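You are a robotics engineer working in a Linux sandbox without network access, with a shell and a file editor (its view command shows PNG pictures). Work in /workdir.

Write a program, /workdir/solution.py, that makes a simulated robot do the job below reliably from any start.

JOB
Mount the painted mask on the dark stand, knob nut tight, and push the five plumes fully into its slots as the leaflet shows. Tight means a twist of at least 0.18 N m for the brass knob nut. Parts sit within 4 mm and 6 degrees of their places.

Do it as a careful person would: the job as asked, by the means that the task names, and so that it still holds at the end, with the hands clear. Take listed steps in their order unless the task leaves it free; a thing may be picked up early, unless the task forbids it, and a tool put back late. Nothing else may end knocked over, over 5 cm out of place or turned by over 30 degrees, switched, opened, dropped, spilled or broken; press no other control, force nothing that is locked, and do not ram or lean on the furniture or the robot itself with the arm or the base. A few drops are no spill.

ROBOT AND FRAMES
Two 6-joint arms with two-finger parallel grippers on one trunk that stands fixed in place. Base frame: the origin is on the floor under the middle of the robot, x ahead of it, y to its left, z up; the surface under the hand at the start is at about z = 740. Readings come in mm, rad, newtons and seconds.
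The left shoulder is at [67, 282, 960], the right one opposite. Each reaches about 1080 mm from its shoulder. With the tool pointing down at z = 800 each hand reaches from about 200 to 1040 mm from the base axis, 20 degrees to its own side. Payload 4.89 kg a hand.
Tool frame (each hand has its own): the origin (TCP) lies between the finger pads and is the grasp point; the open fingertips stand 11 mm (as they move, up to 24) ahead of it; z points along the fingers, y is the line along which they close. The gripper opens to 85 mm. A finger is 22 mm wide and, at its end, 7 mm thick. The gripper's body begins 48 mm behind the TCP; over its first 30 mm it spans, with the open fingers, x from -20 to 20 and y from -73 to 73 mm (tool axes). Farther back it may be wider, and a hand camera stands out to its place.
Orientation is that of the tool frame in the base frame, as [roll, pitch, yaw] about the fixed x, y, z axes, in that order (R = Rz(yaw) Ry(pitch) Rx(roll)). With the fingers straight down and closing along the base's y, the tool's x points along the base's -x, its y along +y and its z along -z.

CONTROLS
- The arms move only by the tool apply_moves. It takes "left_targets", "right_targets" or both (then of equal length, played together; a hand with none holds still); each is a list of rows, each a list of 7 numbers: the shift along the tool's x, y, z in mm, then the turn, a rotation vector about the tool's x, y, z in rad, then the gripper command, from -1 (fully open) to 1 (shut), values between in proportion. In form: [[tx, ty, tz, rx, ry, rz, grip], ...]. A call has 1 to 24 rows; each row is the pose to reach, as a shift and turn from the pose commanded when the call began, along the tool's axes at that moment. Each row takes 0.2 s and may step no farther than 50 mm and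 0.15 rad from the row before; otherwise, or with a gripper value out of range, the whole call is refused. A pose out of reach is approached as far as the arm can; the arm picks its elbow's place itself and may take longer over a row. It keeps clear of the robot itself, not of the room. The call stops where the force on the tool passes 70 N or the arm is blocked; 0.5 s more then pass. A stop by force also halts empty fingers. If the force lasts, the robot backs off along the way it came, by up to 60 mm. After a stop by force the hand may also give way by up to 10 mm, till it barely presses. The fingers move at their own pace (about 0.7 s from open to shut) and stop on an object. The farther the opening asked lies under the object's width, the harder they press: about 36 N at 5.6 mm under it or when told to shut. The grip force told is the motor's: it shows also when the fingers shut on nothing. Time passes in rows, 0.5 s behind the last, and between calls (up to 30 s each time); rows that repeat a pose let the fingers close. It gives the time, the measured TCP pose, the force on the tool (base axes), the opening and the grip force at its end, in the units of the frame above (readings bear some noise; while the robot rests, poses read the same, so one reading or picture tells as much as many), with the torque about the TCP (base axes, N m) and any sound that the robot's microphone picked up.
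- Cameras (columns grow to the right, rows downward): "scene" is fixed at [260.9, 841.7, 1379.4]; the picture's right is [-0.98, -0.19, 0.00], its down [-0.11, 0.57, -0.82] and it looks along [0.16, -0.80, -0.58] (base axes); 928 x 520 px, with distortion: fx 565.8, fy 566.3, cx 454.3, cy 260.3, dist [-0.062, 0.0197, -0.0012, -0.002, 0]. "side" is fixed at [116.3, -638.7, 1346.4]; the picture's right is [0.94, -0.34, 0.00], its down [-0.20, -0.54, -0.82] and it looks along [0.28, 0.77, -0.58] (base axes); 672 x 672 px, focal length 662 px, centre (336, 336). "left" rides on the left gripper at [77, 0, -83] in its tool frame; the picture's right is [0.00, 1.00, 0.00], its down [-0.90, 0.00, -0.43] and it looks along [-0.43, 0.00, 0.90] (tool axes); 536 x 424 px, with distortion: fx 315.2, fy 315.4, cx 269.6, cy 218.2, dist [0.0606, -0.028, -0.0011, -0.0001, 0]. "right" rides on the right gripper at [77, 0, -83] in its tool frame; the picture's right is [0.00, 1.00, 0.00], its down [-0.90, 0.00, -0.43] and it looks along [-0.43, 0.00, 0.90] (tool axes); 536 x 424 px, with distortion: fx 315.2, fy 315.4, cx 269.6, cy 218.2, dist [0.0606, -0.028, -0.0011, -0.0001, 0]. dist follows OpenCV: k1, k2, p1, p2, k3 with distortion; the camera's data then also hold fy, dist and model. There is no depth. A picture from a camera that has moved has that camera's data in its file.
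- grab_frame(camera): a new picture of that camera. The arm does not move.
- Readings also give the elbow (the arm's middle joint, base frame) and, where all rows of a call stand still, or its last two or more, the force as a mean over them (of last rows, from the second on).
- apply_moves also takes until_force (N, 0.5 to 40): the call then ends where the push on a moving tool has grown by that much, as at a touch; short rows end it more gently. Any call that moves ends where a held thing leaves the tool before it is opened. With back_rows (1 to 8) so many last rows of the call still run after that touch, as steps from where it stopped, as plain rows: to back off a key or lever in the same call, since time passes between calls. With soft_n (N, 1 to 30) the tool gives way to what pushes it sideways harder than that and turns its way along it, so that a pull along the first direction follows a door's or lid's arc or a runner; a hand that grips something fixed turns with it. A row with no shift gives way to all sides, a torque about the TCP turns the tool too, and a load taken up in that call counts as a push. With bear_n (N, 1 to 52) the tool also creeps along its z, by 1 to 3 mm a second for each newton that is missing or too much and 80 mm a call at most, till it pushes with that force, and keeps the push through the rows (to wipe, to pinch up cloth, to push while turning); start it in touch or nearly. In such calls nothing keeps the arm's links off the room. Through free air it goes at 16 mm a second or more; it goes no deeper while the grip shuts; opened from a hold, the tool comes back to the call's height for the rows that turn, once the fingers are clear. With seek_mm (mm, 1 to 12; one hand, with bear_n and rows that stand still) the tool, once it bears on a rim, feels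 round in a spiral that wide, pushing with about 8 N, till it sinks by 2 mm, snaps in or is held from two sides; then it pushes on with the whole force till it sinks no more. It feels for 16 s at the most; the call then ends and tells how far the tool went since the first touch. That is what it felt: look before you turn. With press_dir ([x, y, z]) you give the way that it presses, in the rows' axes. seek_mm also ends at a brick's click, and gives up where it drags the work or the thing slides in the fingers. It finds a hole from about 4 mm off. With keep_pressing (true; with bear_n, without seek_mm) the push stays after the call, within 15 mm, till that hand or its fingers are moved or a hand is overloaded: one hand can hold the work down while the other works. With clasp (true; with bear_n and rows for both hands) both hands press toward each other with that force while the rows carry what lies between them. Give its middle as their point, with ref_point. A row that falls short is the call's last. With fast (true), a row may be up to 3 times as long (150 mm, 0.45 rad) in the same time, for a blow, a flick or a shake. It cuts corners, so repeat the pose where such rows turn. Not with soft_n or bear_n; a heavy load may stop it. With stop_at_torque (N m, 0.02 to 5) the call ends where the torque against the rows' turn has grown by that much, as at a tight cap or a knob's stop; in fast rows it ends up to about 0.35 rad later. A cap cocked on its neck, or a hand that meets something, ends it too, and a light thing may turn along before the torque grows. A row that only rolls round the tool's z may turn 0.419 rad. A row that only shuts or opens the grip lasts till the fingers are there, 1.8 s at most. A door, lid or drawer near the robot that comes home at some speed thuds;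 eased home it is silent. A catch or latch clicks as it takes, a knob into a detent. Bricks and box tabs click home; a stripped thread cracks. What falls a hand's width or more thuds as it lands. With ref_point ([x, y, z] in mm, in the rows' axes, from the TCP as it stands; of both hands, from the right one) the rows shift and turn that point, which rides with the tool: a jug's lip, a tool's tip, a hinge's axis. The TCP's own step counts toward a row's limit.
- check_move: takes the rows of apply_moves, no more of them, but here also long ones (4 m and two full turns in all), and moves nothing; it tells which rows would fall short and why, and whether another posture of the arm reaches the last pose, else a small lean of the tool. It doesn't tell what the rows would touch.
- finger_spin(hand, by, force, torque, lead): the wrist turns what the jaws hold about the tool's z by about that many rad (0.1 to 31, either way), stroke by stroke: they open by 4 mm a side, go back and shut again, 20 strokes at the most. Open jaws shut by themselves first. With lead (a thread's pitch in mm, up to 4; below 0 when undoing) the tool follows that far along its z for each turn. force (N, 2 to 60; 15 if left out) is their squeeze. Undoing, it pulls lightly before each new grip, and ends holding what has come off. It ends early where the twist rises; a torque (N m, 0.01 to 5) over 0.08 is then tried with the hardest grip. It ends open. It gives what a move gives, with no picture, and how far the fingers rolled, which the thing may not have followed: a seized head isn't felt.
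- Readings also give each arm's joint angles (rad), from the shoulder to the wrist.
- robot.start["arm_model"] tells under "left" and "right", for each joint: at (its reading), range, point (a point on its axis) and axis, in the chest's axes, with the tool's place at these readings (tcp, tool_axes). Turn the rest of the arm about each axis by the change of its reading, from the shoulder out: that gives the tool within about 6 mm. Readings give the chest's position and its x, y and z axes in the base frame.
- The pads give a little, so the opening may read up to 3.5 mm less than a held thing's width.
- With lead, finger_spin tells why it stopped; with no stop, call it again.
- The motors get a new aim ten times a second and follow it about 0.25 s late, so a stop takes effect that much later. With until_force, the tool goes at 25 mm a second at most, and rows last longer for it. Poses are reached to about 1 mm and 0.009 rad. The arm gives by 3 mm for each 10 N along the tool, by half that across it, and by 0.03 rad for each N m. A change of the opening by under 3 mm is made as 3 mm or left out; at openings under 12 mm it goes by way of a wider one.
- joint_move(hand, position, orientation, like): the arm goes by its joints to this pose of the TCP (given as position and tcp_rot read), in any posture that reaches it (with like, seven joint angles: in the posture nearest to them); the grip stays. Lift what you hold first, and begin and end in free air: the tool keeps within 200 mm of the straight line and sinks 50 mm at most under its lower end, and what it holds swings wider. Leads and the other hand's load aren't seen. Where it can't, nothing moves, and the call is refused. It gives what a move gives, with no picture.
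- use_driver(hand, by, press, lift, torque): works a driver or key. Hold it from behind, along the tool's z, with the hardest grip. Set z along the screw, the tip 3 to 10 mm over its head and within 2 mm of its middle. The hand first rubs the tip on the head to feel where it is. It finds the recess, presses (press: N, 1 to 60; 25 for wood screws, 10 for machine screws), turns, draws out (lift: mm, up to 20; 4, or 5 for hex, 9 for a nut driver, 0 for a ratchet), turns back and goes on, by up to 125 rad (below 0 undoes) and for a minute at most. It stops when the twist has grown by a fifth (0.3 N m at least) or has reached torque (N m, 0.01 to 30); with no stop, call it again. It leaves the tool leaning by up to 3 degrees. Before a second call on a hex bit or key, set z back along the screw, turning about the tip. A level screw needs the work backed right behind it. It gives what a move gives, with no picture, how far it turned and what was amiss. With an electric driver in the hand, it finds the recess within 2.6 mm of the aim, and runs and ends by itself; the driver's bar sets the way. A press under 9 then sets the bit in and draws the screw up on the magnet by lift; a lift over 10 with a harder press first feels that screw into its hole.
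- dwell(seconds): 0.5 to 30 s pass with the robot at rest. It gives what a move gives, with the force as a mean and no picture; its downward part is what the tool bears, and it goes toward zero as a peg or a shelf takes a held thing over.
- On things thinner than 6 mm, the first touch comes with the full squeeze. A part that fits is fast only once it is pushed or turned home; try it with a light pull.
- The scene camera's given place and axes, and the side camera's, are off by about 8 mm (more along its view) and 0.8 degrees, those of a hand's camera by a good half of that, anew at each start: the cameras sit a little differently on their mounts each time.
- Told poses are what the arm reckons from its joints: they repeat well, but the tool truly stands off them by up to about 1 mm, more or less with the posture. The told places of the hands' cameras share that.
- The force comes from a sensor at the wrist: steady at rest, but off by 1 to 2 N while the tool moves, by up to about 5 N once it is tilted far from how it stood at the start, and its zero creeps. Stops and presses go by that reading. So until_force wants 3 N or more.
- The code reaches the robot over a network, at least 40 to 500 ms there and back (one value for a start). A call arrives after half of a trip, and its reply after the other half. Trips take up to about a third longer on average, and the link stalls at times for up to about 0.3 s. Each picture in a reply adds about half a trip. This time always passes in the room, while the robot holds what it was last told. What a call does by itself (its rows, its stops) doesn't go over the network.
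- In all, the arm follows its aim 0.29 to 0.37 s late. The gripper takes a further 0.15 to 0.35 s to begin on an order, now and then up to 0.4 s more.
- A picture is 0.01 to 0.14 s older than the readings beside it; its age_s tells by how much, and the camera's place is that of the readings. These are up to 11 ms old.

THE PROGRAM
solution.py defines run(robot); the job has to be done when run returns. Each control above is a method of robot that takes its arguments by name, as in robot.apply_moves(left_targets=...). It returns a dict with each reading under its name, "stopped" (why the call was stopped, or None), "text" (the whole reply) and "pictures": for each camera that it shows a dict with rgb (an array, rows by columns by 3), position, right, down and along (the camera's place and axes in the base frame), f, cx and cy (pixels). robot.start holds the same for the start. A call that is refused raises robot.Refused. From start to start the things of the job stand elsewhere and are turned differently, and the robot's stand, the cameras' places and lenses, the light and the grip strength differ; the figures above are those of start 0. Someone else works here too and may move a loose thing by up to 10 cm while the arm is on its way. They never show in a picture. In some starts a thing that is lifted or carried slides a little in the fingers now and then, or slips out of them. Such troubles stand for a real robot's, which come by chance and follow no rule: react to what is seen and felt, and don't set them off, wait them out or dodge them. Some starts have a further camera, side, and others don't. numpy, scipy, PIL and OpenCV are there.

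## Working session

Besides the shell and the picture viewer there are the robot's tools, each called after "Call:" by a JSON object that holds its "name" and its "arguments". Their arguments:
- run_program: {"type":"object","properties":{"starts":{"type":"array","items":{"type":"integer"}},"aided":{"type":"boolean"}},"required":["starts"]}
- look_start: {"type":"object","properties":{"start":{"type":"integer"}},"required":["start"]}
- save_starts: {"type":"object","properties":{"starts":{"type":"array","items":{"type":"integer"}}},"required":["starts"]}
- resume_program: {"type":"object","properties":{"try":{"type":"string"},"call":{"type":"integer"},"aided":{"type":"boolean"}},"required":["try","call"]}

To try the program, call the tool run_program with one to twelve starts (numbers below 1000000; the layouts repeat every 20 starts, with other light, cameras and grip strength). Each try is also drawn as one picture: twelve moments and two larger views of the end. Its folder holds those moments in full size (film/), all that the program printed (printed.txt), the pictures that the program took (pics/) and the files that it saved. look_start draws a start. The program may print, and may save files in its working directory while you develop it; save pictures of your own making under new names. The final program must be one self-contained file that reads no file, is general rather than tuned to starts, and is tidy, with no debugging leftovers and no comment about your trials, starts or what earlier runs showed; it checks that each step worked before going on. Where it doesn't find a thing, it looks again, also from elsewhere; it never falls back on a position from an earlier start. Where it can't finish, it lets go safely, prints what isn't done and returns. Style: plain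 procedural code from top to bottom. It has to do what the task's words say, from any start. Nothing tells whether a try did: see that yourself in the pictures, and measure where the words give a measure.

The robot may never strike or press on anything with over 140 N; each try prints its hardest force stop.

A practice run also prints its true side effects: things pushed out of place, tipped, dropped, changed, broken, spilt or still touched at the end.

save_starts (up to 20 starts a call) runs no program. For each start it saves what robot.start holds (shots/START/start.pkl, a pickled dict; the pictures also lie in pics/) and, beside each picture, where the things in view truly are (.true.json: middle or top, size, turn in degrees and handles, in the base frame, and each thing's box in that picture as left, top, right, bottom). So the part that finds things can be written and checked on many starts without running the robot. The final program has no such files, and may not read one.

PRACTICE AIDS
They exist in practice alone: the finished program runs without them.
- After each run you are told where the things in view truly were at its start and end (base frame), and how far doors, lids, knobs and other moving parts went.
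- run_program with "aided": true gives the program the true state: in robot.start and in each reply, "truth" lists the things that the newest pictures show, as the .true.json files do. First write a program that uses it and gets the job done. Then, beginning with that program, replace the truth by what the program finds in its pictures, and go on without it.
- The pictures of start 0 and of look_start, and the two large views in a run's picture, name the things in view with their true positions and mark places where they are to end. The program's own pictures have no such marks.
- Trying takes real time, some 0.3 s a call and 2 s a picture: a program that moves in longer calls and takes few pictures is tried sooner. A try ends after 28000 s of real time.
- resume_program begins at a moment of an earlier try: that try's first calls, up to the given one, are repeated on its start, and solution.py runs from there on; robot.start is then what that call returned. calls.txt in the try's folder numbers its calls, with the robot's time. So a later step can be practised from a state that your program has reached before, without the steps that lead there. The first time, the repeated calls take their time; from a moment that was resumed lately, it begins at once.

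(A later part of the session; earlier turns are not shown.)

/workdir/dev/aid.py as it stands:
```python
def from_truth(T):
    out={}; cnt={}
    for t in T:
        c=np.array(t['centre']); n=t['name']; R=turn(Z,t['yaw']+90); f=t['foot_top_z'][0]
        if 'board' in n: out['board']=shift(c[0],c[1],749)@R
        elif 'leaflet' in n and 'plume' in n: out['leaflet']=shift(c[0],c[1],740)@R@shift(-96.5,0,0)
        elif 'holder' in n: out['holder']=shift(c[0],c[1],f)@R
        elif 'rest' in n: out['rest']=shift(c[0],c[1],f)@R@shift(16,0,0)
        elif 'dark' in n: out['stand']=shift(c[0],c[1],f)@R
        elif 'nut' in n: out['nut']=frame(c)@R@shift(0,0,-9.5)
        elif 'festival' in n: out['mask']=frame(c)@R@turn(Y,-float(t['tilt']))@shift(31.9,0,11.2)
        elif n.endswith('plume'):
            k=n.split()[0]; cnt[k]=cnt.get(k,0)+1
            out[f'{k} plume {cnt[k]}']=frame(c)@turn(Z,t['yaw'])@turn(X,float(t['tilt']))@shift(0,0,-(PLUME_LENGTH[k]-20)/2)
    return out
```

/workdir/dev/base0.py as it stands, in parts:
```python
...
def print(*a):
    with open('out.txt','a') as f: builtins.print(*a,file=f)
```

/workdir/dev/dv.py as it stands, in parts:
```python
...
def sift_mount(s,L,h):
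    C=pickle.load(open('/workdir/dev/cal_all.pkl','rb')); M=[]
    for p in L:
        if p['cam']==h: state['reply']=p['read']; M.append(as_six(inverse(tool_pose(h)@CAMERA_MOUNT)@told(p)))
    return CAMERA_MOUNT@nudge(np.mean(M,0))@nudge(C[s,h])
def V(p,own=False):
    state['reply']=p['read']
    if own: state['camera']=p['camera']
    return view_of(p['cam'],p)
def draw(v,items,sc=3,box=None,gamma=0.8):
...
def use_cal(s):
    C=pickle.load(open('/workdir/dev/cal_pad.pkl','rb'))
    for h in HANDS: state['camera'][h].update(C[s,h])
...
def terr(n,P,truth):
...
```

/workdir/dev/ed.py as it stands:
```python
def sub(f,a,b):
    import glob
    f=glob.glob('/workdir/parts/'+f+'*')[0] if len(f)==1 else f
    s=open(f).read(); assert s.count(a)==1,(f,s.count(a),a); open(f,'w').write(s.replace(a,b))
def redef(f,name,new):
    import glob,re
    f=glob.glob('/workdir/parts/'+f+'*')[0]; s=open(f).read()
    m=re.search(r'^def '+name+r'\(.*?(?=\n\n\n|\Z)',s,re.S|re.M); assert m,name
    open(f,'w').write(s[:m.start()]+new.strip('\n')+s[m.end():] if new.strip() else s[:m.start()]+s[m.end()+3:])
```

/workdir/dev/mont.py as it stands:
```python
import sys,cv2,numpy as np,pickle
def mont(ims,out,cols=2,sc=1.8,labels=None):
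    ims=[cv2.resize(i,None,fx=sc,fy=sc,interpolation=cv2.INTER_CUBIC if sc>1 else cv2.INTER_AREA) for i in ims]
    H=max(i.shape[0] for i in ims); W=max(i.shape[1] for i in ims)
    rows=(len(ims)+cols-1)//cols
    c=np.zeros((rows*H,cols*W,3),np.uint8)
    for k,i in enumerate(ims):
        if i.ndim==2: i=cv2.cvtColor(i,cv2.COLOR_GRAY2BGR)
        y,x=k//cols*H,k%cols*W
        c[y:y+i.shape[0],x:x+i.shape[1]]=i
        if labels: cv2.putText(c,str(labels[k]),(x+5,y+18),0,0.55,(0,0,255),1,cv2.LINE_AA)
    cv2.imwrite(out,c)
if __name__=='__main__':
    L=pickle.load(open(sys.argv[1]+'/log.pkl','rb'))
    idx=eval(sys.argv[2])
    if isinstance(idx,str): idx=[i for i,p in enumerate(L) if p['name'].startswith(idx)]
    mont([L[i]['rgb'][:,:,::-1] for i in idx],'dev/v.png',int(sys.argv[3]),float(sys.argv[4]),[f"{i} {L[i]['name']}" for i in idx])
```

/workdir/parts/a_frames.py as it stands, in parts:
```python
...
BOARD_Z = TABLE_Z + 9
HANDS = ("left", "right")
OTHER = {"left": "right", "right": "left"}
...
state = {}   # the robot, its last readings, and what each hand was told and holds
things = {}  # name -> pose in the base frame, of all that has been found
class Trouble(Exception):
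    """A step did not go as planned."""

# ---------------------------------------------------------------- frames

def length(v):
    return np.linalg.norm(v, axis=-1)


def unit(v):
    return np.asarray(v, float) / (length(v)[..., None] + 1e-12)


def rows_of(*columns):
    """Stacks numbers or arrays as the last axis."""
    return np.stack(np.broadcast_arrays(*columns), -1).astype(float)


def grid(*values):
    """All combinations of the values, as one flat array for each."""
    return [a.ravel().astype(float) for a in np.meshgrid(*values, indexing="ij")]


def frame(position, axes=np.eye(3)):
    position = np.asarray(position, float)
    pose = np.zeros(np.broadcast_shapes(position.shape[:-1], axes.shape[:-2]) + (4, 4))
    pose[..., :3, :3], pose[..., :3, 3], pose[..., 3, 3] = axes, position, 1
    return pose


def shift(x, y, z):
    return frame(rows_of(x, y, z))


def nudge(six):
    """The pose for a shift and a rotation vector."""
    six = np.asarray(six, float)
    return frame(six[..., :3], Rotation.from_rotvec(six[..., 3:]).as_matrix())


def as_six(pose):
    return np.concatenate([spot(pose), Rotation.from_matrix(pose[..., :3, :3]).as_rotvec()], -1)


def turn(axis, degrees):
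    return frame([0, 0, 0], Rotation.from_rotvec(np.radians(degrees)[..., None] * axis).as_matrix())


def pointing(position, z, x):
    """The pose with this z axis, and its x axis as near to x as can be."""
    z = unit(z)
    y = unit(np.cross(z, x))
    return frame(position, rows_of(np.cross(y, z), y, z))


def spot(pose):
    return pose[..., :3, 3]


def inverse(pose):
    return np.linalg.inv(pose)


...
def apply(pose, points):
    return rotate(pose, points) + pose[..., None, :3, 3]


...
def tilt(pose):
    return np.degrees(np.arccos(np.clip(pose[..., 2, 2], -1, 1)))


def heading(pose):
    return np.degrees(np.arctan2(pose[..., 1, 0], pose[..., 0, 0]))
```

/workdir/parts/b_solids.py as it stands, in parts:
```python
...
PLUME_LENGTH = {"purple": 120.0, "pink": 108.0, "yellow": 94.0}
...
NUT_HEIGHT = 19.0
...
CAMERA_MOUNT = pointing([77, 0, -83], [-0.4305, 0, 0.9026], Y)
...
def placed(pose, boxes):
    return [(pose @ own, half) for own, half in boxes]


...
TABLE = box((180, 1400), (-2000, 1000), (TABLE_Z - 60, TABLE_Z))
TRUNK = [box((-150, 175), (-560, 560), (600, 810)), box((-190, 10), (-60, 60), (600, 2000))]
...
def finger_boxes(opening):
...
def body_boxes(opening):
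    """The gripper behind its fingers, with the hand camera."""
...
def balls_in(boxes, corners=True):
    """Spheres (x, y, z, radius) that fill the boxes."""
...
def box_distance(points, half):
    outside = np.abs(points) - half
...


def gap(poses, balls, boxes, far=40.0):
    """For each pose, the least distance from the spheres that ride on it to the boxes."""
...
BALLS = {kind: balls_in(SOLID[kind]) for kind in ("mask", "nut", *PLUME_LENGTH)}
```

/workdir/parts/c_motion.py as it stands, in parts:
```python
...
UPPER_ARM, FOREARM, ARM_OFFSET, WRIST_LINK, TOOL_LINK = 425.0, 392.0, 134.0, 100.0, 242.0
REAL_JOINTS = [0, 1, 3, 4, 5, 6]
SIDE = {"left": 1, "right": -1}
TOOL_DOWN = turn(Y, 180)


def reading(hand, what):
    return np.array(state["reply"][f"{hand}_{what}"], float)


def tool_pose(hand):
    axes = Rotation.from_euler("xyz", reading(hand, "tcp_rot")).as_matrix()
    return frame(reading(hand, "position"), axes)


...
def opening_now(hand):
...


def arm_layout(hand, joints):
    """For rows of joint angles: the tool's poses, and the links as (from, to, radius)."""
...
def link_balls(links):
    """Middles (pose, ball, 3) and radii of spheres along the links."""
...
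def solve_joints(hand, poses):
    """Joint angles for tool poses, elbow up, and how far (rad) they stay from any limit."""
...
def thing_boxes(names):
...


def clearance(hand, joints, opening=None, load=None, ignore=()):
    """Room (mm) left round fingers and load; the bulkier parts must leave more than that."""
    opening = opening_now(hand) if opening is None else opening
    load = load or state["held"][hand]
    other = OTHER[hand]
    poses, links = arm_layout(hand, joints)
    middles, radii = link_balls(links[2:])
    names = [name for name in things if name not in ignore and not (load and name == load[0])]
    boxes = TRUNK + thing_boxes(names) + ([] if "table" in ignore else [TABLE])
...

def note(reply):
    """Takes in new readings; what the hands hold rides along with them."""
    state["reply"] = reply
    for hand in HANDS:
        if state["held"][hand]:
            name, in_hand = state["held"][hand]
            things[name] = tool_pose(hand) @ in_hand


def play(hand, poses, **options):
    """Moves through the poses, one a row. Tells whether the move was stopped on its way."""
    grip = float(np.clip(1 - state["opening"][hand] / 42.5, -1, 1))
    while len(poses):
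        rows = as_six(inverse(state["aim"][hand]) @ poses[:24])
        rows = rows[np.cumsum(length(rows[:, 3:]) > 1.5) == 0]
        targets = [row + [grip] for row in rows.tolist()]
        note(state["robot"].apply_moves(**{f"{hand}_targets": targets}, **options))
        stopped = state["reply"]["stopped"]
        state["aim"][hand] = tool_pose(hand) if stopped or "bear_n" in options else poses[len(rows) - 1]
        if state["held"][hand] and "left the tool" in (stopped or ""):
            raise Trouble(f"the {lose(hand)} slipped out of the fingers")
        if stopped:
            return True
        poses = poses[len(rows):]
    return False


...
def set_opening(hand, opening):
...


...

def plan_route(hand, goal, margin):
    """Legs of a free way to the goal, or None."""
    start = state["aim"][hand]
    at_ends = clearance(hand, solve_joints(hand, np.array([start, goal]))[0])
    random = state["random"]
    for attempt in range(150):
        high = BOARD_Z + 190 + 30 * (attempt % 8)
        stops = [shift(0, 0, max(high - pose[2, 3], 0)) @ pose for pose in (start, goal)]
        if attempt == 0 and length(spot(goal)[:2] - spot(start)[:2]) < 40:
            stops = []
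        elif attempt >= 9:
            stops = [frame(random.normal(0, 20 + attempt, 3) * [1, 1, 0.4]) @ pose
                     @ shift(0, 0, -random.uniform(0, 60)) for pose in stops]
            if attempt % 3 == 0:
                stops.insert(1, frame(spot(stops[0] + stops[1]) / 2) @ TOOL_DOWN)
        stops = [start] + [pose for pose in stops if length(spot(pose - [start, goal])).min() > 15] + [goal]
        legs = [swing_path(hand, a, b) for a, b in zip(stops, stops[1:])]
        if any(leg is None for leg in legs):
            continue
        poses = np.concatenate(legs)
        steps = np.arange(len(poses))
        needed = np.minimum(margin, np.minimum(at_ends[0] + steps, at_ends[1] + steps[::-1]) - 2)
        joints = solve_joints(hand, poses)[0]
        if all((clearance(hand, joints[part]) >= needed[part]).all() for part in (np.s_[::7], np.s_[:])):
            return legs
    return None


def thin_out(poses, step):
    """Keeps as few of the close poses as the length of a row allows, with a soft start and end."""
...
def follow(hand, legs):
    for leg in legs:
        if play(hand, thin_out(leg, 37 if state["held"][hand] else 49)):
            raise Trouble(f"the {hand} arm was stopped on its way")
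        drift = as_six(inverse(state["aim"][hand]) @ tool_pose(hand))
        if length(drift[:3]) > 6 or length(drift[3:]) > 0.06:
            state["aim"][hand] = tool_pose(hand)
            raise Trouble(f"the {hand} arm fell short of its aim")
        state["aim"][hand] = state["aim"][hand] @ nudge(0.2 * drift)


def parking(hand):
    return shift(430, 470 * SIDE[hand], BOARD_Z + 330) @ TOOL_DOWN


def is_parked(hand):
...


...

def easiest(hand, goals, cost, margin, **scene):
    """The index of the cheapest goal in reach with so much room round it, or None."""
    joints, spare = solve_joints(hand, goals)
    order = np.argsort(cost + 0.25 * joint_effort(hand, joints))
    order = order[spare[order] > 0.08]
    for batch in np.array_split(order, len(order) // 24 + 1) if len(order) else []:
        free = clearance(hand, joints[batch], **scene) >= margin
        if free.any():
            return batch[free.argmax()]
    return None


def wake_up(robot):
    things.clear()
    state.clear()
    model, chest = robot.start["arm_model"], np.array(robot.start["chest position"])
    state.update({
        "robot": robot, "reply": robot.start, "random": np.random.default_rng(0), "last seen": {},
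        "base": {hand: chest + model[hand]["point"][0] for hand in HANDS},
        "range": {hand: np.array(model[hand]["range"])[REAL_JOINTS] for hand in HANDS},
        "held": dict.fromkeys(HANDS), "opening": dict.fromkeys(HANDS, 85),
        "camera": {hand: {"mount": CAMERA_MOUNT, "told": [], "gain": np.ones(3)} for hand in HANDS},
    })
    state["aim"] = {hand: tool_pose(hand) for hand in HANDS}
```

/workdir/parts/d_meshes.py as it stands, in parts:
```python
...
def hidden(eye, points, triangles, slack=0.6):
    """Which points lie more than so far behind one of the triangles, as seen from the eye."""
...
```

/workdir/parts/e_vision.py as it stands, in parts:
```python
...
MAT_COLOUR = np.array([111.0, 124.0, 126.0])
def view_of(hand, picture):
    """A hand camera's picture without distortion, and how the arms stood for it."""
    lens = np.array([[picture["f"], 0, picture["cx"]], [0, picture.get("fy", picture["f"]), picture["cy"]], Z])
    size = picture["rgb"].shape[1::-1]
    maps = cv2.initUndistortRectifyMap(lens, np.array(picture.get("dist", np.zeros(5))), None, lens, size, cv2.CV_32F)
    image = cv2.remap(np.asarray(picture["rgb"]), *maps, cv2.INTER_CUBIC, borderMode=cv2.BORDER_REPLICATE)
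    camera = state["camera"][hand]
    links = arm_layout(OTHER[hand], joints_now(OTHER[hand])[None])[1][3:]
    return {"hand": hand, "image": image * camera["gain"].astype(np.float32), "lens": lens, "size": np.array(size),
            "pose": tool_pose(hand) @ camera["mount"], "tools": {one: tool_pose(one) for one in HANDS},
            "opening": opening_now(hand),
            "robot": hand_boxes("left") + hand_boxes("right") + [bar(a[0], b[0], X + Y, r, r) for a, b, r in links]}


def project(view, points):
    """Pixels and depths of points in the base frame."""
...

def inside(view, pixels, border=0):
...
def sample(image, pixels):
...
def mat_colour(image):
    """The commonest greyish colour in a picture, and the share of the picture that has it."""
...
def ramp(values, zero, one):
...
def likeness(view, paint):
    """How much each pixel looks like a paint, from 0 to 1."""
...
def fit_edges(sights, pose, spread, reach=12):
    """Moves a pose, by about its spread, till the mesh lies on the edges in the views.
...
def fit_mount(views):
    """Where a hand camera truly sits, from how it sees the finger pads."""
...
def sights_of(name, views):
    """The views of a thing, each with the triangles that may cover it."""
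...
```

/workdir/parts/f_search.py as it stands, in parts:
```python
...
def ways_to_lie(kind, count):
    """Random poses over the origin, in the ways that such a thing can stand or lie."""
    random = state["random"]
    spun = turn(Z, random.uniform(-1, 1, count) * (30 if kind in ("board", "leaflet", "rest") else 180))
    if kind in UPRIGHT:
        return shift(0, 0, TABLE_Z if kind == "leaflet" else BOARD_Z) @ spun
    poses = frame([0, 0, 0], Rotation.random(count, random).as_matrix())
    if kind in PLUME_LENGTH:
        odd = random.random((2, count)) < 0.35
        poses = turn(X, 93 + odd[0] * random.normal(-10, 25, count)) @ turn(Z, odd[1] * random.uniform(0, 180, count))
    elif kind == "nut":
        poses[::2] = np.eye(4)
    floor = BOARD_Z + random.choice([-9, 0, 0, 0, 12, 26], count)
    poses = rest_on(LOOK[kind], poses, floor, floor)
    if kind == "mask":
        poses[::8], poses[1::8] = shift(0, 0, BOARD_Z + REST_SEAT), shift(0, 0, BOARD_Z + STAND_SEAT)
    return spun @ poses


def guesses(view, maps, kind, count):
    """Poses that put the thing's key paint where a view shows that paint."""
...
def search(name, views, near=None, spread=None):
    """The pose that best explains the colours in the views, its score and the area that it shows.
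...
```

View /workdir/dev/v.png

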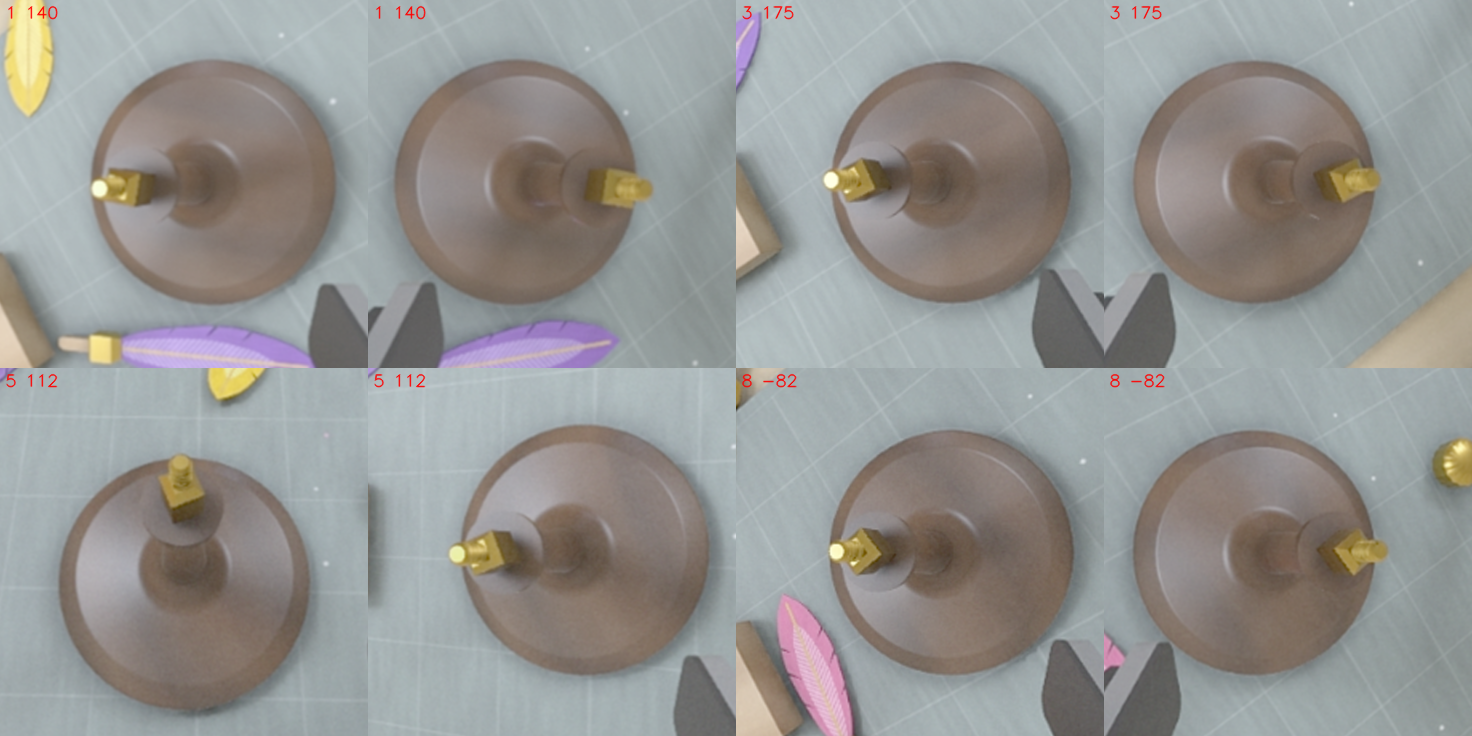

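```bash
cd /workdir && python3 - <<'E'
exec(open('dev/ed.py').read())
redef('c','hand_boxes','''
def hand_boxes(hand, pose=None):
    opening = opening_now(hand)
    return placed(tool_pose(hand) if pose is None else pose, finger_boxes(opening) + body_boxes(opening))
''')
redef('c','clearance','''
def clearance(hand, joints, opening=None, ignore=(), partner=None):
    """Room (mm) left round fingers and load; the bulkier parts must leave more than that.

    The other hand counts where it is, or else in each of the partner's poses.
    """
    opening = opening_now(hand) if opening is None else opening
    load, other = state["held"][hand], OTHER[hand]
    poses, links = arm_layout(hand, joints)
    middles, radii = link_balls(links[2:])
    boxes = TRUNK + [TABLE] + thing_boxes(name for name in things if name not in (load, *ignore))
    room = np.full(len(joints), 40.0)
    bulk = np.array([[0, 0, 0, 45], [0, 0, -70, 70], [0, 0, -130, 50], [82, 0, -96, 28]], float)
    bulk_middles = apply(poses, bulk[:, :3])
    for pose in [tool_pose(other)] if partner is None else partner:
        boxes += hand_boxes(other, pose)
        theirs, their_radii = link_balls(arm_layout(other, solve_joints(other, pose[None])[0])[1])
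        ours = np.concatenate([middles, bulk_middles], 1)
        apart = (cdist(ours.reshape(-1, 3), theirs[0]) - their_radii).min(1).reshape(len(joints), -1)
        room = np.minimum(room, (apart - np.r_[radii, bulk[:, 3]]).min(1) - 20)
    upper, upper_radii = link_balls(links[:4])
    folded = length(bulk_middles[:, :, None] - upper[:, None]) - upper_radii - bulk[:, 3:]
    room = np.minimum(room, folded.min((1, 2)))
    for pose, half in boxes:
        if cdist(middles.reshape(-1, 3), spot(pose)[None]).min() < length(half) + 120:
            room = np.minimum(room, (box_distance(apply(inverse(pose), middles), half) - radii).min(1) - 12)
    room = np.minimum(room, gap(poses, balls_in(body_boxes(opening), corners=False), boxes, 46.0) - 6)
    room = np.minimum(room, gap(poses, balls_in(finger_boxes(opening)), boxes))
    if load and load not in ignore:
        room = np.minimum(room, gap(poses @ state["in hand"][hand], BALLS[kind_of(load)], boxes))
    return room
''')
redef('c','note','''
def note(reply):
    """Takes in new readings; what the hands hold rides along with them."""
    state["reply"] = reply
    for hand, name in state["held"].items():
        axes = Rotation.from_euler("xyz", reading(hand, "tcp_rot")).as_matrix()
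        state["tool"][hand] = frame(reading(hand, "position"), axes)
        if name:
            things[name] = tool_pose(hand) @ state["in hand"][hand]
''')
redef('c','tool_pose','''
def tool_pose(hand):
    return state["tool"][hand]
''')
sub('c','''        if state["held"][hand] and "left the tool" in (stopped or ""):
            raise Trouble(f"the {lose(hand)} slipped out of the fingers")
''','''        if state["held"][hand] and "left the tool" in (stopped or ""):
            lose(state["held"][hand], "slipped out of the fingers")
''')
redef('c','lose','')
sub('a','''

# ---------------------------------------------------------------- frames
''','''

# ---------------------------------------------------------------- frames
''')
s=open('parts/a_frames.py').read()
s+='''# ---------------------------------------------------------------- what is known of the things

def kind_of(name):
    return name.split()[0]


def holder_of(name):
    return next((hand for hand in HANDS if state["held"][hand] == name), None)


def locate(name, pose):
    """Notes where a thing is. All that is joined to the mask goes with the mask."""
    things[name] = pose
    if holder_of(name):
        state["in hand"][holder_of(name)] = inverse(state["tool"][holder_of(name)]) @ pose
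    if name == "mask":
        things.update({other: pose @ joint for other, joint in state["joined"].items()})


def lose(name, why):
    """Forgets where a thing is, and all that is joined to it, and breaks off the step."""
    assembly = ["mask", *state["joined"]]
    for one in assembly if name in assembly else [name]:
        state["last seen"][one] = spot(things.pop(one))
    if holder_of(name):
        state["held"][holder_of(name)] = None
    raise Trouble(f"the {name} {why}")


'''
open('parts/a_frames.py','w').write(s)
redef('b','kind_of','')
redef('c','wake_up','''
def wake_up(robot):
    things.clear()
    model, chest = robot.start["arm_model"], np.array(robot.start["chest position"])
    state.update({
        "robot": robot, "random": np.random.default_rng(0), "setbacks": 0,
        "base": {hand: chest + model[hand]["point"][0] for hand in HANDS},
        "range": {hand: np.array(model[hand]["range"])[REAL_JOINTS] for hand in HANDS},
        "tool": {}, "opening": dict.fromkeys(HANDS, 85), "held": dict.fromkeys(HANDS), "in hand": {},
        "grip": {}, "pressing": None, "joined": {}, "last seen": {},
        "camera": {hand: {"mount": CAMERA_MOUNT, "told": [], "gain": np.ones(3)} for hand in HANDS},
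    })
    note(robot.start)
    state["aim"] = dict(state["tool"])
''')
sub('c','''    random = state["random"]
    for attempt in range(150):
        high = BOARD_Z + 190 + 30 * (attempt % 8)
''','''    random = state["random"]
    all_known = all(name in things for name in ("leaflet", "stand", "mask"))
    for attempt in range(150):
        high = BOARD_Z + 190 + 30 * (attempt % 8) if all_known else SAFE_Z + 10 * (attempt % 8)
''')
sub('c','''frame(random.normal(0, 20 + attempt, 3) * [1, 1, 0.4]) @ pose''','''shift(*random.normal(0, 20 + attempt, 2), 0) @ pose''')
sub('c','TOOL_DOWN = turn(Y, 180)\n','TOOL_DOWN = turn(Y, 180)\nSAFE_Z = BOARD_Z + 330\n')
redef('c','travel','''
def is_idle(hand):
    return not state["held"][hand] and state["pressing"] != hand


def out_of_the_way(hand):
    """Where a hand will be while the other one works, as that one's partner."""
    return [parking(hand) if is_idle(hand) else tool_pose(hand)]


def travel(hand, goal, margin=14.0):
    """Goes to a pose through free air, sending the other arm aside if it is in the way."""
    other = OTHER[hand]
    may_yield = is_idle(other) and not is_parked(other)
    crowded = may_yield and room_at(hand, goal) < min(room_at(hand, goal, partner=[]), margin)
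    legs = None if crowded else plan_route(hand, goal, margin, 9 if may_yield else 150)
    if legs is None and may_yield:
        follow(other, plan_route(other, parking(other), margin, 150) or [])
        legs = plan_route(hand, goal, margin, 150)
    if legs is None:
        raise Trouble(f"the {hand} arm finds no free way")
    follow(hand, legs)
''')
sub('c','def plan_route(hand, goal, margin):','''def room_at(hand, pose, **scene):
    return clearance(hand, solve_joints(hand, pose[None])[0], **scene)[0]


def plan_route(hand, goal, margin, attempts):''')
sub('c','''    at_ends = clearance(hand, solve_joints(hand, np.array([start, goal]))[0])
''','''    at_ends = room_at(hand, start), max(room_at(hand, goal), 0)
''')
sub('c','for attempt in range(150):','for attempt in range(attempts):')
sub('c','shift(430, 470 * SIDE[hand], BOARD_Z + 330)','shift(430, 540 * SIDE[hand], SAFE_Z)')
sub('c','''        if play(hand, thin_out(leg, 37 if state["held"][hand] else 49)):''','''        if play(hand, thin_out(leg, 37 if state["held"][hand] else 49)):''')
E
cat > parts/g_looking.py <<'E'
# ---------------------------------------------------------------- looking for the things

FIXTURES = ("board", "leaflet", "stand", "holder", "mask", "rest")
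PLUMES = ("purple plume", "pink plume 1", "pink plume 2", "yellow plume 1", "yellow plume 2")
LEAST_SCORE = {"board": 0.35, "leaflet": 0.1, "stand": 0.4, "holder": 0.3, "mask": 0.15, "rest": 0.2,
               "nut": 0.35, **dict.fromkeys(PLUME_LENGTH, 0.15)}
FOCUS = {"stand": ([0, 0, 122], 150), "mask": ([-30, 0, 15], 165), "nut": ([0, 0, 10], 160),
         **dict.fromkeys(PLUME_LENGTH, ([0, 0, 35], 190))}


def look(hand):
    """Takes a picture. The camera's told place also tells where the tool has settled."""
    picture = state["robot"].grab_frame(camera=hand)["pictures"][hand]
    told, mounts = pointing(picture["position"], picture["along"], picture["right"]), state["camera"][hand]["told"]
    mounts.append(as_six(inverse(tool_pose(hand) @ CAMERA_MOUNT) @ told))
    state["tool"][hand] = told @ inverse(CAMERA_MOUNT @ nudge(np.mean(mounts, 0)))
    if state["held"][hand]:
        things[state["held"][hand]] = tool_pose(hand) @ state["in hand"][hand]
    return view_of(hand, picture)


def presence(name, views):
    """The share of a thing's paints that show where they should; near 1 if little of it is in view."""
    pose, found = things[name], [np.ones(8)]
    for view, look, covers in sights_of(name, views):
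        points = apply(pose, look["skin"])
        pixels, depth = project(view, points)
        shown = np.flatnonzero(inside(view, pixels, 3) & (depth > 30))
        covers = np.concatenate([covers, apply(pose, look["triangles"])])
        shown = shown[~hidden(spot(view["pose"]), points[shown], covers)]
        for k, paint in enumerate(look["palette"]):
            dots = pixels[shown[look["skin paints"][shown] == k]]
            if len(dots) and paint not in ("mat", "ground", "any"):
                found.append(sample(cv2.dilate(likeness(view, paint), None, iterations=2), dots[None])[0])
    return np.concatenate(found).mean()


def expect(name, views):
    if presence(name, views) < 0.6:
        lose(name, "is not where it was")


def look_at(hand, target, distance, lean, earlier=(), subjects=(), lowest=0):
    """Pictures a point from about so far and so slanted, with a free sight, and unlike the earlier views."""
    bearings, leans = np.radians(grid(np.arange(0, 360, 20) + state["random"].uniform(0, 20),
                                      np.unique(np.clip(lean + np.array([-36, -24, -12, 0, 12]), 3, 80))))
    ways = rows_of(np.sin(leans) * np.cos(bearings), np.sin(leans) * np.sin(bearings), -np.cos(leans))
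    cost = abs(np.degrees(leans) - lean) / 30
    for view in earlier:
        apart = np.degrees(np.arccos(np.clip(ways @ unit(target - spot(view["pose"])), -1, 1)))
        cost += 4 * ramp(apart, 15 + lean, 0)
    partner = out_of_the_way(OTHER[hand])
    covers = thing_boxes(name for name in things if name not in ("board", *subjects))
    covers += hand_boxes(OTHER[hand], partner[0])
    rays = pointing(target, -ways, X + Y)
    beam = rows_of(0, 0, np.arange(16, 200, 6), 0)
    cost += 3 * ramp(gap(rays, beam, covers), 8, -3)
    way, far, roll = grid(range(len(ways)), [1, 1.2, 1.45, 1.8], range(0, 360, 45))
    way, roll = way.astype(int), np.radians(roll)
    sideways = rows_of(-np.sin(bearings), np.cos(bearings), 0)[way]
    right = np.cos(roll)[:, None] * sideways + np.sin(roll)[:, None] * np.cross(ways[way], sideways)
    goals = pointing(target - distance * far[:, None] * ways[way], ways[way], right) @ inverse(CAMERA_MOUNT)
    cost = cost[way] + 2 * far + 0.4 * awkwardness(hand, goals)
    high = goals[:, 2, 3] > lowest
    best = easiest(hand, goals[high], cost[high], 18, partner=partner)
    if best is None:
        raise Trouble(f"the {hand} arm finds no place to look from")
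    travel(hand, goals[high][best])
    view = look(hand)
    for name in FIXTURES[2:]:
        if name in things and name not in subjects and not holder_of(name):
            expect(name, [view])
    return view


def nearest_free_hand(point):
    free = [hand for hand in HANDS if is_idle(hand)]
    return max(free, key=lambda hand: SIDE[hand] * point[1])


def calibrate(hand):
    """Sets a camera's white balance by the mat and its place by the finger pads. Gives a view."""
    camera = state["camera"][hand]
    for x in (480, 380, 600, 700):
        travel(hand, pointing([x, 50 + 170 * SIDE[hand], SAFE_Z + 111], -Z, Y) @ inverse(CAMERA_MOUNT))
        colour, share = mat_colour(look(hand)["image"])
        if share > 0.04:
            camera["gain"] = camera["gain"] * MAT_COLOUR / colour
            views = []
            for opening in (18, 50, 85):
                set_opening(hand, opening)
                views.append(look(hand))
            mount, fit = fit_mount(views)
            if fit > 0.25:
                camera["mount"] = mount
                return dict(views[-1], pose=tool_pose(hand) @ mount)
    raise Trouble(f"the {hand} camera does not show the work mat and the fingers")


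def overview(targets, count):
    views = []
    for target in targets:
        own = []
        for _ in range(count):
            own.append(look_at(nearest_free_hand(target), target, 465, 15, own, lowest=SAFE_Z - 10))
        views += own
    return views


def find(*wanted):
    """Looks for the things that are missing: first where they were, then all over the table."""
    random = state["random"]
    for attempt in range(4):
        missing = [name for name in FIXTURES + wanted if name not in things]
        if not missing:
            return
        if "board" in missing:
            names, views = ["board"], [calibrate(hand) for hand in HANDS]
        elif attempt == 0 and missing[0] in state["last seen"]:
            names, views = missing, overview([np.r_[state["last seen"][missing[0]][:2], BOARD_Z]], 3)
        else:
            places = rows_of(0, [-420, -200, 20, 260], 0) + random.normal(0, 30, (4, 3)) * [attempt > 1, attempt > 1, 0]
            names = ["board"] + [name for name in FIXTURES + PLUMES + ("nut",) if name not in things]
            views = overview(apply(things["board"], places), 2)
        for name in names:
            pose, score, area = search(name, views)
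            if score > LEAST_SCORE[kind_of(name)] * area and name not in state["joined"]:
                locate(name, pose)
    if any(name not in things for name in FIXTURES + wanted):
        raise Trouble(f"the {missing[0]} is nowhere to be seen")


def refine(name, views, spread, starts=None, reach=12):
    """Fits a thing to the edges in the views, from the best of some first guesses."""
    sights = sights_of(name, views)
    fits = [fit_edges(sights, start, spread, reach) for start in ([things[name]] if starts is None else starts)]
    pose, fit = max(fits, key=lambda one: one[1])
    locate(name, pose)
    return fit


def measure(name, views):
    """Finds the exact pose of a thing that lies or stands near where it is thought to be."""
    pose, kind = things[name], kind_of(name)
    if kind == "stand":
        refine(name, views, [3, 3, 1, 0.004, 0.004, 0.2], pose @ turn(Z, np.arange(4) * 22.5), 14)
        return refine(name, views, [1, 1, 0.7, 0.004, 0.004, 0.08], things[name] @ turn(Z, np.array([-8, 0, 8])), 5)
    if kind == "mask":
        return refine(name, views, [3, 3, 3, 0.04, 0.04, 0.04], reach=14)
    searched = search(name, views, pose, [6, 6, 6, 0.1, 0.1, 0.6])[0]
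    if kind == "nut":
        middle = shift(0, 0, NUT_HEIGHT / 2)
        ways = np.concatenate([turn(X, np.array([0, 180])), turn(Z, np.arange(8) * 45) @ turn(X, 90)])
        starts = frame(spot(searched @ middle)) @ ways @ inverse(middle)
        return refine(name, views, [2, 2, 2, 0.15, 0.15, 0.01], starts, 8)
    return refine(name, views, [3, 3, 3, 0.05, 0.05, 0.15], [pose, searched], 10)


def close_views(hand, name, count):
    point, distance = FOCUS[kind_of(name)]
    views = []
    for far in (1.35, 1, 1)[:count]:
        target = spot(things[name] @ frame(point))
        views.append(look_at(hand, target, far * distance, 24, views, [name]))
    return views


def inspect(name, hand=None):
    """Looks closely at a thing from several sides and measures it. Gives the views."""
    find(name)
    small = name not in FIXTURES
    views = close_views(hand or nearest_free_hand(spot(things[name])), name, 2 if small else 3)
    fit = measure(name, views)
    for view in views:
        expect(name, [view])
    if fit < 0.2:
        lose(name, "does not look as it should")
    return views


E
python3 - <<'E'
exec(open('/workdir/dev/ed.py').read())
sub('c','def easiest(','''def awkwardness(hand, tools):
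    """A cost for tool poses that lean, most of all where the wrist crosses to the other arm's side."""
    return ((180 - tilt(tools)) / 55) ** 2 - SIDE[hand] * spot(tools @ shift(0, 0, -TOOL_LINK))[..., 1] / 400


def easiest(''')
E
cat > dev/t16.py <<'E'
from dv import *
import collections
R=collections.defaultdict(list)
for s in eval(sys.argv[1]):
    L=load(s); use_cal(s); things.clear(); things.update(pickle.load(open(f'dev/coarse_{s}.pkl','rb'))); t0=time.time()
    vs=[V(p) for p in L]; line=[]
    for n in ('stand','holder','mask','rest'):
        pr=[presence(n,[v]) for v in vs]; P=things[n]; things[n]=shift(0,-40,0)@P; pm=[presence(n,[v]) for v in vs[::3]]; things[n]=P
        line.append('%s %.2f@%d mv%.2f'%(n[:3],min(pr),np.argmin(pr),min(pm)))
    for n,idx in (('stand',(12,13,14)),('mask',(15,16,17)),('nut',(18,19))):
        v=[vs[i] for i in idx]; f=measure(n,v); line.append('%s %.1f/%.1f f%.2f p%.2f'%(n,*terr(n,things[n],L[idx[0]]['truth']),f,presence(n,v)))
    print(s,' | '.join(line),'%.0fs'%(time.time()-t0),flush=True)
E
export OMP_NUM_THREADS=1 OPENBLAS_NUM_THREADS=1; (python3 dev/t16.py "range(0,10)" > /tmp/a.txt 2>&1 &  python3 dev/t16.py "range(10,19)" > /tmp/b.txt 2>&1; wait); cat /tmp/a.txt /tmp/b.txt
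```

```text
0 sta 0.15@15 mv0.15 | hol 0.06@23 mv0.17 | mas 1.00@0 mv1.00 | res 0.32@12 mv0.42 | stand 2.4/35.7 f0.06 p0.47 | mask 0.8/0.8 f0.00 p1.00 | nut 2.9/0.0 f0.00 p1.00 3s
1 sta 0.06@15 mv0.06 | hol 0.11@8 mv0.23 | mas 0.14@14 mv0.44 | res 0.10@14 mv0.30 | stand 4.5/28.4 f0.04 p0.19 | mask 3.5/1.3 f0.04 p0.51 | nut 3.4/0.0 f0.00 p1.00 3s
2 sta 0.31@15 mv0.31 | hol 0.07@21 mv0.07 | mas 0.20@12 mv0.22 | res 0.07@16 mv0.06 | stand 4.3/9.7 f0.07 p0.46 | mask 2.0/0.9 f0.05 p0.36 | nut 2.1/0.0 f0.00 p1.00 3s
3 sta 0.04@15 mv0.05 | hol 0.27@12 mv0.38 | mas 0.44@3 mv0.44 | res 0.10@12 mv0.10 | stand 5.2/4.2 f0.05 p0.21 | mask 3.7/1.9 f0.05 p0.72 | nut 1.9/0.0 f0.00 p1.00 3s
4 sta 0.05@15 mv0.06 | hol 0.21@22 mv0.30 | mas 0.35@4 mv0.35 | res 0.09@12 mv0.09 | stand 3.8/41.6 f0.04 p0.18 | mask 1.4/0.5 f0.05 p0.49 | nut 2.2/0.0 f0.00 p1.00 4s
5 sta 0.12@0 mv0.08 | hol 0.17@24 mv0.32 | mas 0.22@12 mv0.23 | res 0.08@18 mv0.08 | stand 4.9/31.0 f0.07 p0.25 | mask 2.9/0.9 f0.09 p0.69 | nut 1.8/0.0 f0.00 p1.00 3s
6 sta 0.62@6 mv0.24 | hol 0.33@28 mv0.32 | mas 0.24@12 mv0.22 | res 0.09@12 mv0.08 | stand 2.2/8.4 f0.00 p1.00 | mask 3.8/3.6 f0.08 p0.69 | nut 2.5/0.0 f0.00 p1.00 2s
7 sta 0.07@8 mv0.05 | hol 0.21@23 mv0.33 | mas 1.00@0 mv1.00 | res 1.00@0 mv1.00 | stand 5.7/0.8 f0.06 p0.28 | mask 1.4/0.9 f0.00 p1.00 | nut 2.4/0.0 f0.00 p1.00 3s
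8 sta 0.05@14 mv0.05 | hol 0.10@8 mv0.21 | mas 0.12@14 mv0.17 | res 0.07@14 mv0.06 | stand 4.9/31.7 f0.05 p0.48 | mask 5.7/2.4 f0.06 p0.44 | nut 50.7/94.9 f0.15 p0.50 5s
9 sta 1.00@0 mv1.00 | hol 0.14@21 mv0.14 | mas 1.00@0 mv1.00 | res 1.00@0 mv1.00 | stand 1.2/6.8 f0.00 p1.00 | mask 2.3/0.4 f0.00 p1.00 | nut 65.9/0.0 f0.00 p1.00 2s
10 sta 0.07@14 mv0.07 | hol 0.25@28 mv0.20 | mas 1.00@0 mv1.00 | res 0.11@14 mv0.20 | stand 3.6/17.5 f0.05 p0.45 | mask 1.6/1.2 f0.00 p1.00 | nut 4.3/0.0 f0.00 p1.00 3s
11 sta 1.00@0 mv0.33 | hol 0.30@28 mv0.47 | mas 0.21@18 mv0.22 | res 0.19@17 mv0.18 | stand 1.1/6.6 f0.00 p1.00 | mask 6.9/0.8 f0.10 p0.63 | nut 3.2/0.0 f0.00 p1.00 2s
12 sta 0.04@15 mv0.04 | hol 0.13@8 mv0.23 | mas 0.08@12 mv0.32 | res 0.10@17 mv0.13 | stand 9.0/8.9 f0.06 p0.16 | mask 7.7/1.2 f0.05 p0.42 | nut 4.3/0.0 f0.00 p1.00 4s
13 sta 0.16@14 mv0.16 | hol 0.08@28 mv0.18 | mas 1.00@0 mv1.00 | res 0.33@4 mv0.35 | stand 5.0/30.0 f0.07 p0.44 | mask 2.8/2.9 f0.00 p1.00 | nut 3.1/0.0 f0.00 p1.00 3s
14 sta 0.04@12 mv0.04 | hol 0.14@21 mv0.19 | mas 0.06@19 mv0.28 | res 0.08@13 mv0.20 | stand 7.3/15.2 f0.06 p0.08 | mask 6.2/3.9 f0.05 p0.35 | nut 87.8/0.0 f0.00 p1.00 4s
15 sta 1.00@0 mv1.00 | hol 0.46@22 mv0.82 | mas 1.00@0 mv1.00 | res 1.00@0 mv1.00 | stand 1.6/18.3 f0.00 p1.00 | mask 3.1/0.9 f0.00 p1.00 | nut 5.7/0.0 f0.00 p1.00 2s
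16 sta 0.18@0 mv0.11 | hol 0.14@22 mv0.44 | mas 0.67@4 mv0.62 | res 0.16@17 mv0.29 | stand 1.0/1.0 f0.05 p0.61 | mask 3.3/0.7 f0.03 p0.49 | nut 1.9/0.0 f0.00 p1.00 3s
17 sta 0.11@6 mv0.07 | hol 0.08@28 mv0.10 | mas 1.00@0 mv1.00 | res 0.29@13 mv0.29 | stand 1.5/10.7 f0.00 p1.00 | mask 1.5/0.4 f0.00 p1.00 | nut 1.9/0.0 f0.00 p1.00 2s
18 sta 1.00@0 mv1.00 | hol 0.09@22 mv0.25 | mas 1.00@0 mv1.00 | res 1.00@0 mv1.00 | stand 1.3/31.5 f0.00 p1.00 | mask 1.5/0.3 f0.00 p1.00 | nut 2.7/0.0 f0.00 p1.00 2s
```

```bash
cd /workdir && sed -i "s/    state\['reply'\]=p\['read'\]$/    note(p['read'])\n    if 'tool' in p: state['tool'].update(p['tool'])/" dev/dv.py && grep -n "note(p" -A2 dev/dv.py; export OMP_NUM_THREADS=1 OPENBLAS_NUM_THREADS=1; (python3 dev/t16.py "range(0,10)" > /tmp/a.txt 2>&1 &  python3 dev/t16.py "range(10,19)" > /tmp/b.txt 2>&1; wait); cat /tmp/a.txt /tmp/b.txt
```

```text
17:    note(p['read'])
18-    if 'tool' in p: state['tool'].update(p['tool'])
19-    if own: state['camera']=p['camera']
0 sta 0.76@16 mv0.47 | hol 0.95@17 mv0.91 | mas 0.76@17 mv0.10 | res 0.74@20 mv0.18 | stand 2.0/0.9 f0.50 p1.00 | mask 0.4/0.4 f0.46 p0.82 | nut 0.6/0.7 f0.40 p0.99 5s
1 sta 0.50@6 mv0.15 | hol 0.94@17 mv0.91 | mas 0.72@15 mv0.12 | res 0.90@14 mv0.13 | stand 2.0/0.4 f0.46 p1.00 | mask 0.6/0.5 f0.40 p0.81 | nut 1.3/1.3 f0.38 p0.99 5s
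2 sta 0.81@18 mv0.63 | hol 0.89@17 mv0.87 | mas 0.75@15 mv0.11 | res 0.75@13 mv0.20 | stand 2.4/0.6 f0.49 p1.00 | mask 0.3/0.3 f0.40 p0.77 | nut 0.6/1.3 f0.40 p0.99 5s
3 sta 0.89@18 mv0.47 | hol 0.85@27 mv0.83 | mas 0.72@15 mv0.25 | res 0.80@26 mv0.38 | stand 1.9/2.8 f0.48 p1.00 | mask 0.8/0.2 f0.44 p0.81 | nut 1.1/0.4 f0.39 p0.95 5s
4 sta 0.90@18 mv0.63 | hol 0.84@5 mv0.91 | mas 0.70@4 mv0.14 | res 0.80@12 mv0.16 | stand 2.0/1.3 f0.47 p1.00 | mask 0.5/0.3 f0.43 p0.80 | nut 0.8/1.1 f0.38 p0.98 5s
5 sta 0.63@19 mv0.30 | hol 0.76@15 mv0.87 | mas 0.73@9 mv0.09 | res 0.41@9 mv0.12 | stand 2.0/2.2 f0.47 p1.00 | mask 0.4/0.3 f0.39 p0.82 | nut 0.7/1.1 f0.40 p0.98 5s
6 sta 0.79@7 mv0.28 | hol 0.89@29 mv0.90 | mas 0.71@12 mv0.14 | res 0.78@8 mv0.11 | stand 1.9/0.5 f0.49 p0.99 | mask 0.5/0.3 f0.42 p0.82 | nut 0.3/1.0 f0.40 p0.99 5s
7 sta 0.66@28 mv0.63 | hol 0.87@17 mv0.68 | mas 0.54@19 mv0.20 | res 0.82@18 mv0.23 | stand 1.6/0.3 f0.48 p1.00 | mask 1.1/0.5 f0.44 p0.83 | nut 0.8/1.2 f0.40 p0.98 5s
8 sta 0.77@21 mv0.39 | hol 0.89@4 mv0.90 | mas 0.69@19 mv0.18 | res 0.67@19 mv0.47 | stand 2.0/2.1 f0.47 p1.00 | mask 0.8/0.5 f0.44 p0.80 | nut 0.4/1.3 f0.42 p0.99 5s
9 sta 0.92@22 mv0.50 | hol 0.78@24 mv0.67 | mas 0.57@19 mv0.37 | res 0.70@18 mv0.48 | stand 1.5/1.3 f0.48 p1.00 | mask 1.1/0.3 f0.41 p0.79 | nut 119.1/82.9 f0.03 p0.02 5s
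10 sta 0.76@16 mv0.14 | hol 0.91@17 mv0.91 | mas 0.74@15 mv0.12 | res 0.79@19 mv0.12 | stand 2.5/0.5 f0.48 p1.00 | mask 0.8/0.1 f0.44 p0.81 | nut 0.4/1.4 f0.39 p0.99 5s
11 sta 0.77@18 mv0.29 | hol 0.97@17 mv0.89 | mas 0.71@15 mv0.10 | res 0.93@9 mv0.20 | stand 2.0/1.1 f0.43 p1.00 | mask 0.7/0.3 f0.41 p0.81 | nut 0.7/1.2 f0.40 p0.99 5s
12 sta 0.81@28 mv0.63 | hol 0.99@4 mv0.66 | mas 0.74@4 mv0.10 | res 0.80@20 mv0.19 | stand 2.1/3.8 f0.46 p1.00 | mask 0.8/0.6 f0.44 p0.81 | nut 0.6/1.2 f0.41 p0.99 5s
13 sta 0.85@19 mv0.64 | hol 0.92@17 mv0.91 | mas 0.69@4 mv0.12 | res 0.87@24 mv0.20 | stand 2.0/1.5 f0.44 p1.00 | mask 0.5/0.5 f0.40 p0.78 | nut 0.3/1.6 f0.40 p0.99 5s
14 sta 0.73@28 mv0.63 | hol 0.94@15 mv0.91 | mas 0.68@5 mv0.11 | res 0.74@19 mv0.42 | stand 2.2/1.5 f0.46 p1.00 | mask 0.6/0.3 f0.41 p0.79 | nut 87.0/90.8 f0.04 p0.02 5s
15 sta 0.95@18 mv0.36 | hol 0.93@17 mv0.53 | mas 0.72@4 mv0.41 | res 0.60@19 mv0.25 | stand 2.6/2.9 f0.43 p1.00 | mask 1.1/0.3 f0.38 p0.81 | nut 0.9/1.3 f0.36 p0.98 5s
16 sta 0.81@6 mv0.30 | hol 0.92@17 mv0.90 | mas 0.70@4 mv0.39 | res 0.82@20 mv0.20 | stand 1.4/4.3 f0.45 p1.00 | mask 0.7/0.3 f0.39 p0.80 | nut 0.1/1.0 f0.38 p0.99 6s
17 sta 0.68@28 mv0.34 | hol 0.98@24 mv0.85 | mas 0.69@14 mv0.12 | res 0.77@13 mv0.48 | stand 1.4/0.9 f0.47 p1.00 | mask 0.8/0.2 f0.40 p0.82 | nut 1.2/0.2 f0.40 p0.96 5s
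18 sta 0.80@18 mv0.66 | hol 0.83@29 mv0.93 | mas 0.71@4 mv0.37 | res 0.92@26 mv0.26 | stand 1.5/2.8 f0.44 p0.99 | mask 0.2/0.3 f0.42 p0.82 | nut 0.4/0.3 f0.39 p0.97 5s
```

```bash
cd /workdir && cat > dev/t17.py <<'E'
from dv import *
ims=[]
for s in eval(sys.argv[1]):
    L=load(s); use_cal(s); things.clear(); things.update(pickle.load(open(f'dev/coarse_{s}.pkl','rb')))
    v=[V(L[i]) for i in (12,13,14)]; T=from_truth(L[12]['truth'])['stand']; f=measure('stand',v); P=things['stand']
    print(s,spot(P-T),spot((P-T)@shift(0,0,125)),round((heading(P)-heading(T)+45)%90-45,1),round(tilt(P),2),round(f,2))
    if s in (12,16): ims+=[draw(w,[('stand',P,(0,0,255))],6,(spot(P)+[0,0,122],(38,38))) for w in v]
mont(ims,'dev/v.png',3,1)
E
export OMP_NUM_THREADS=1 OPENBLAS_NUM_THREADS=1; python3 dev/t17.py "[3,10,12,15,16,18]"
```

```text
3 [-1.08  0.07  1.53] [-0.37 -0.31  1.53] -2.8 0.37 0.48
10 [-0.84  0.55  2.25] [-0.36  0.3   2.25] 0.4 0.25 0.48
12 [-0.55 -0.05  2.02] [-0.14 -0.15  2.02] -3.7 0.19 0.46
15 [-0.2   1.23  2.22] [-0.18  0.59  2.22] 2.8 0.29 0.43
16 [-0.32 -0.05  1.36] [-0.17 -0.42  1.36] -4.3 0.18 0.45
18 [-0.01 -0.05  1.48] [0.43 0.21 1.48] -2.8 0.23 0.44
```

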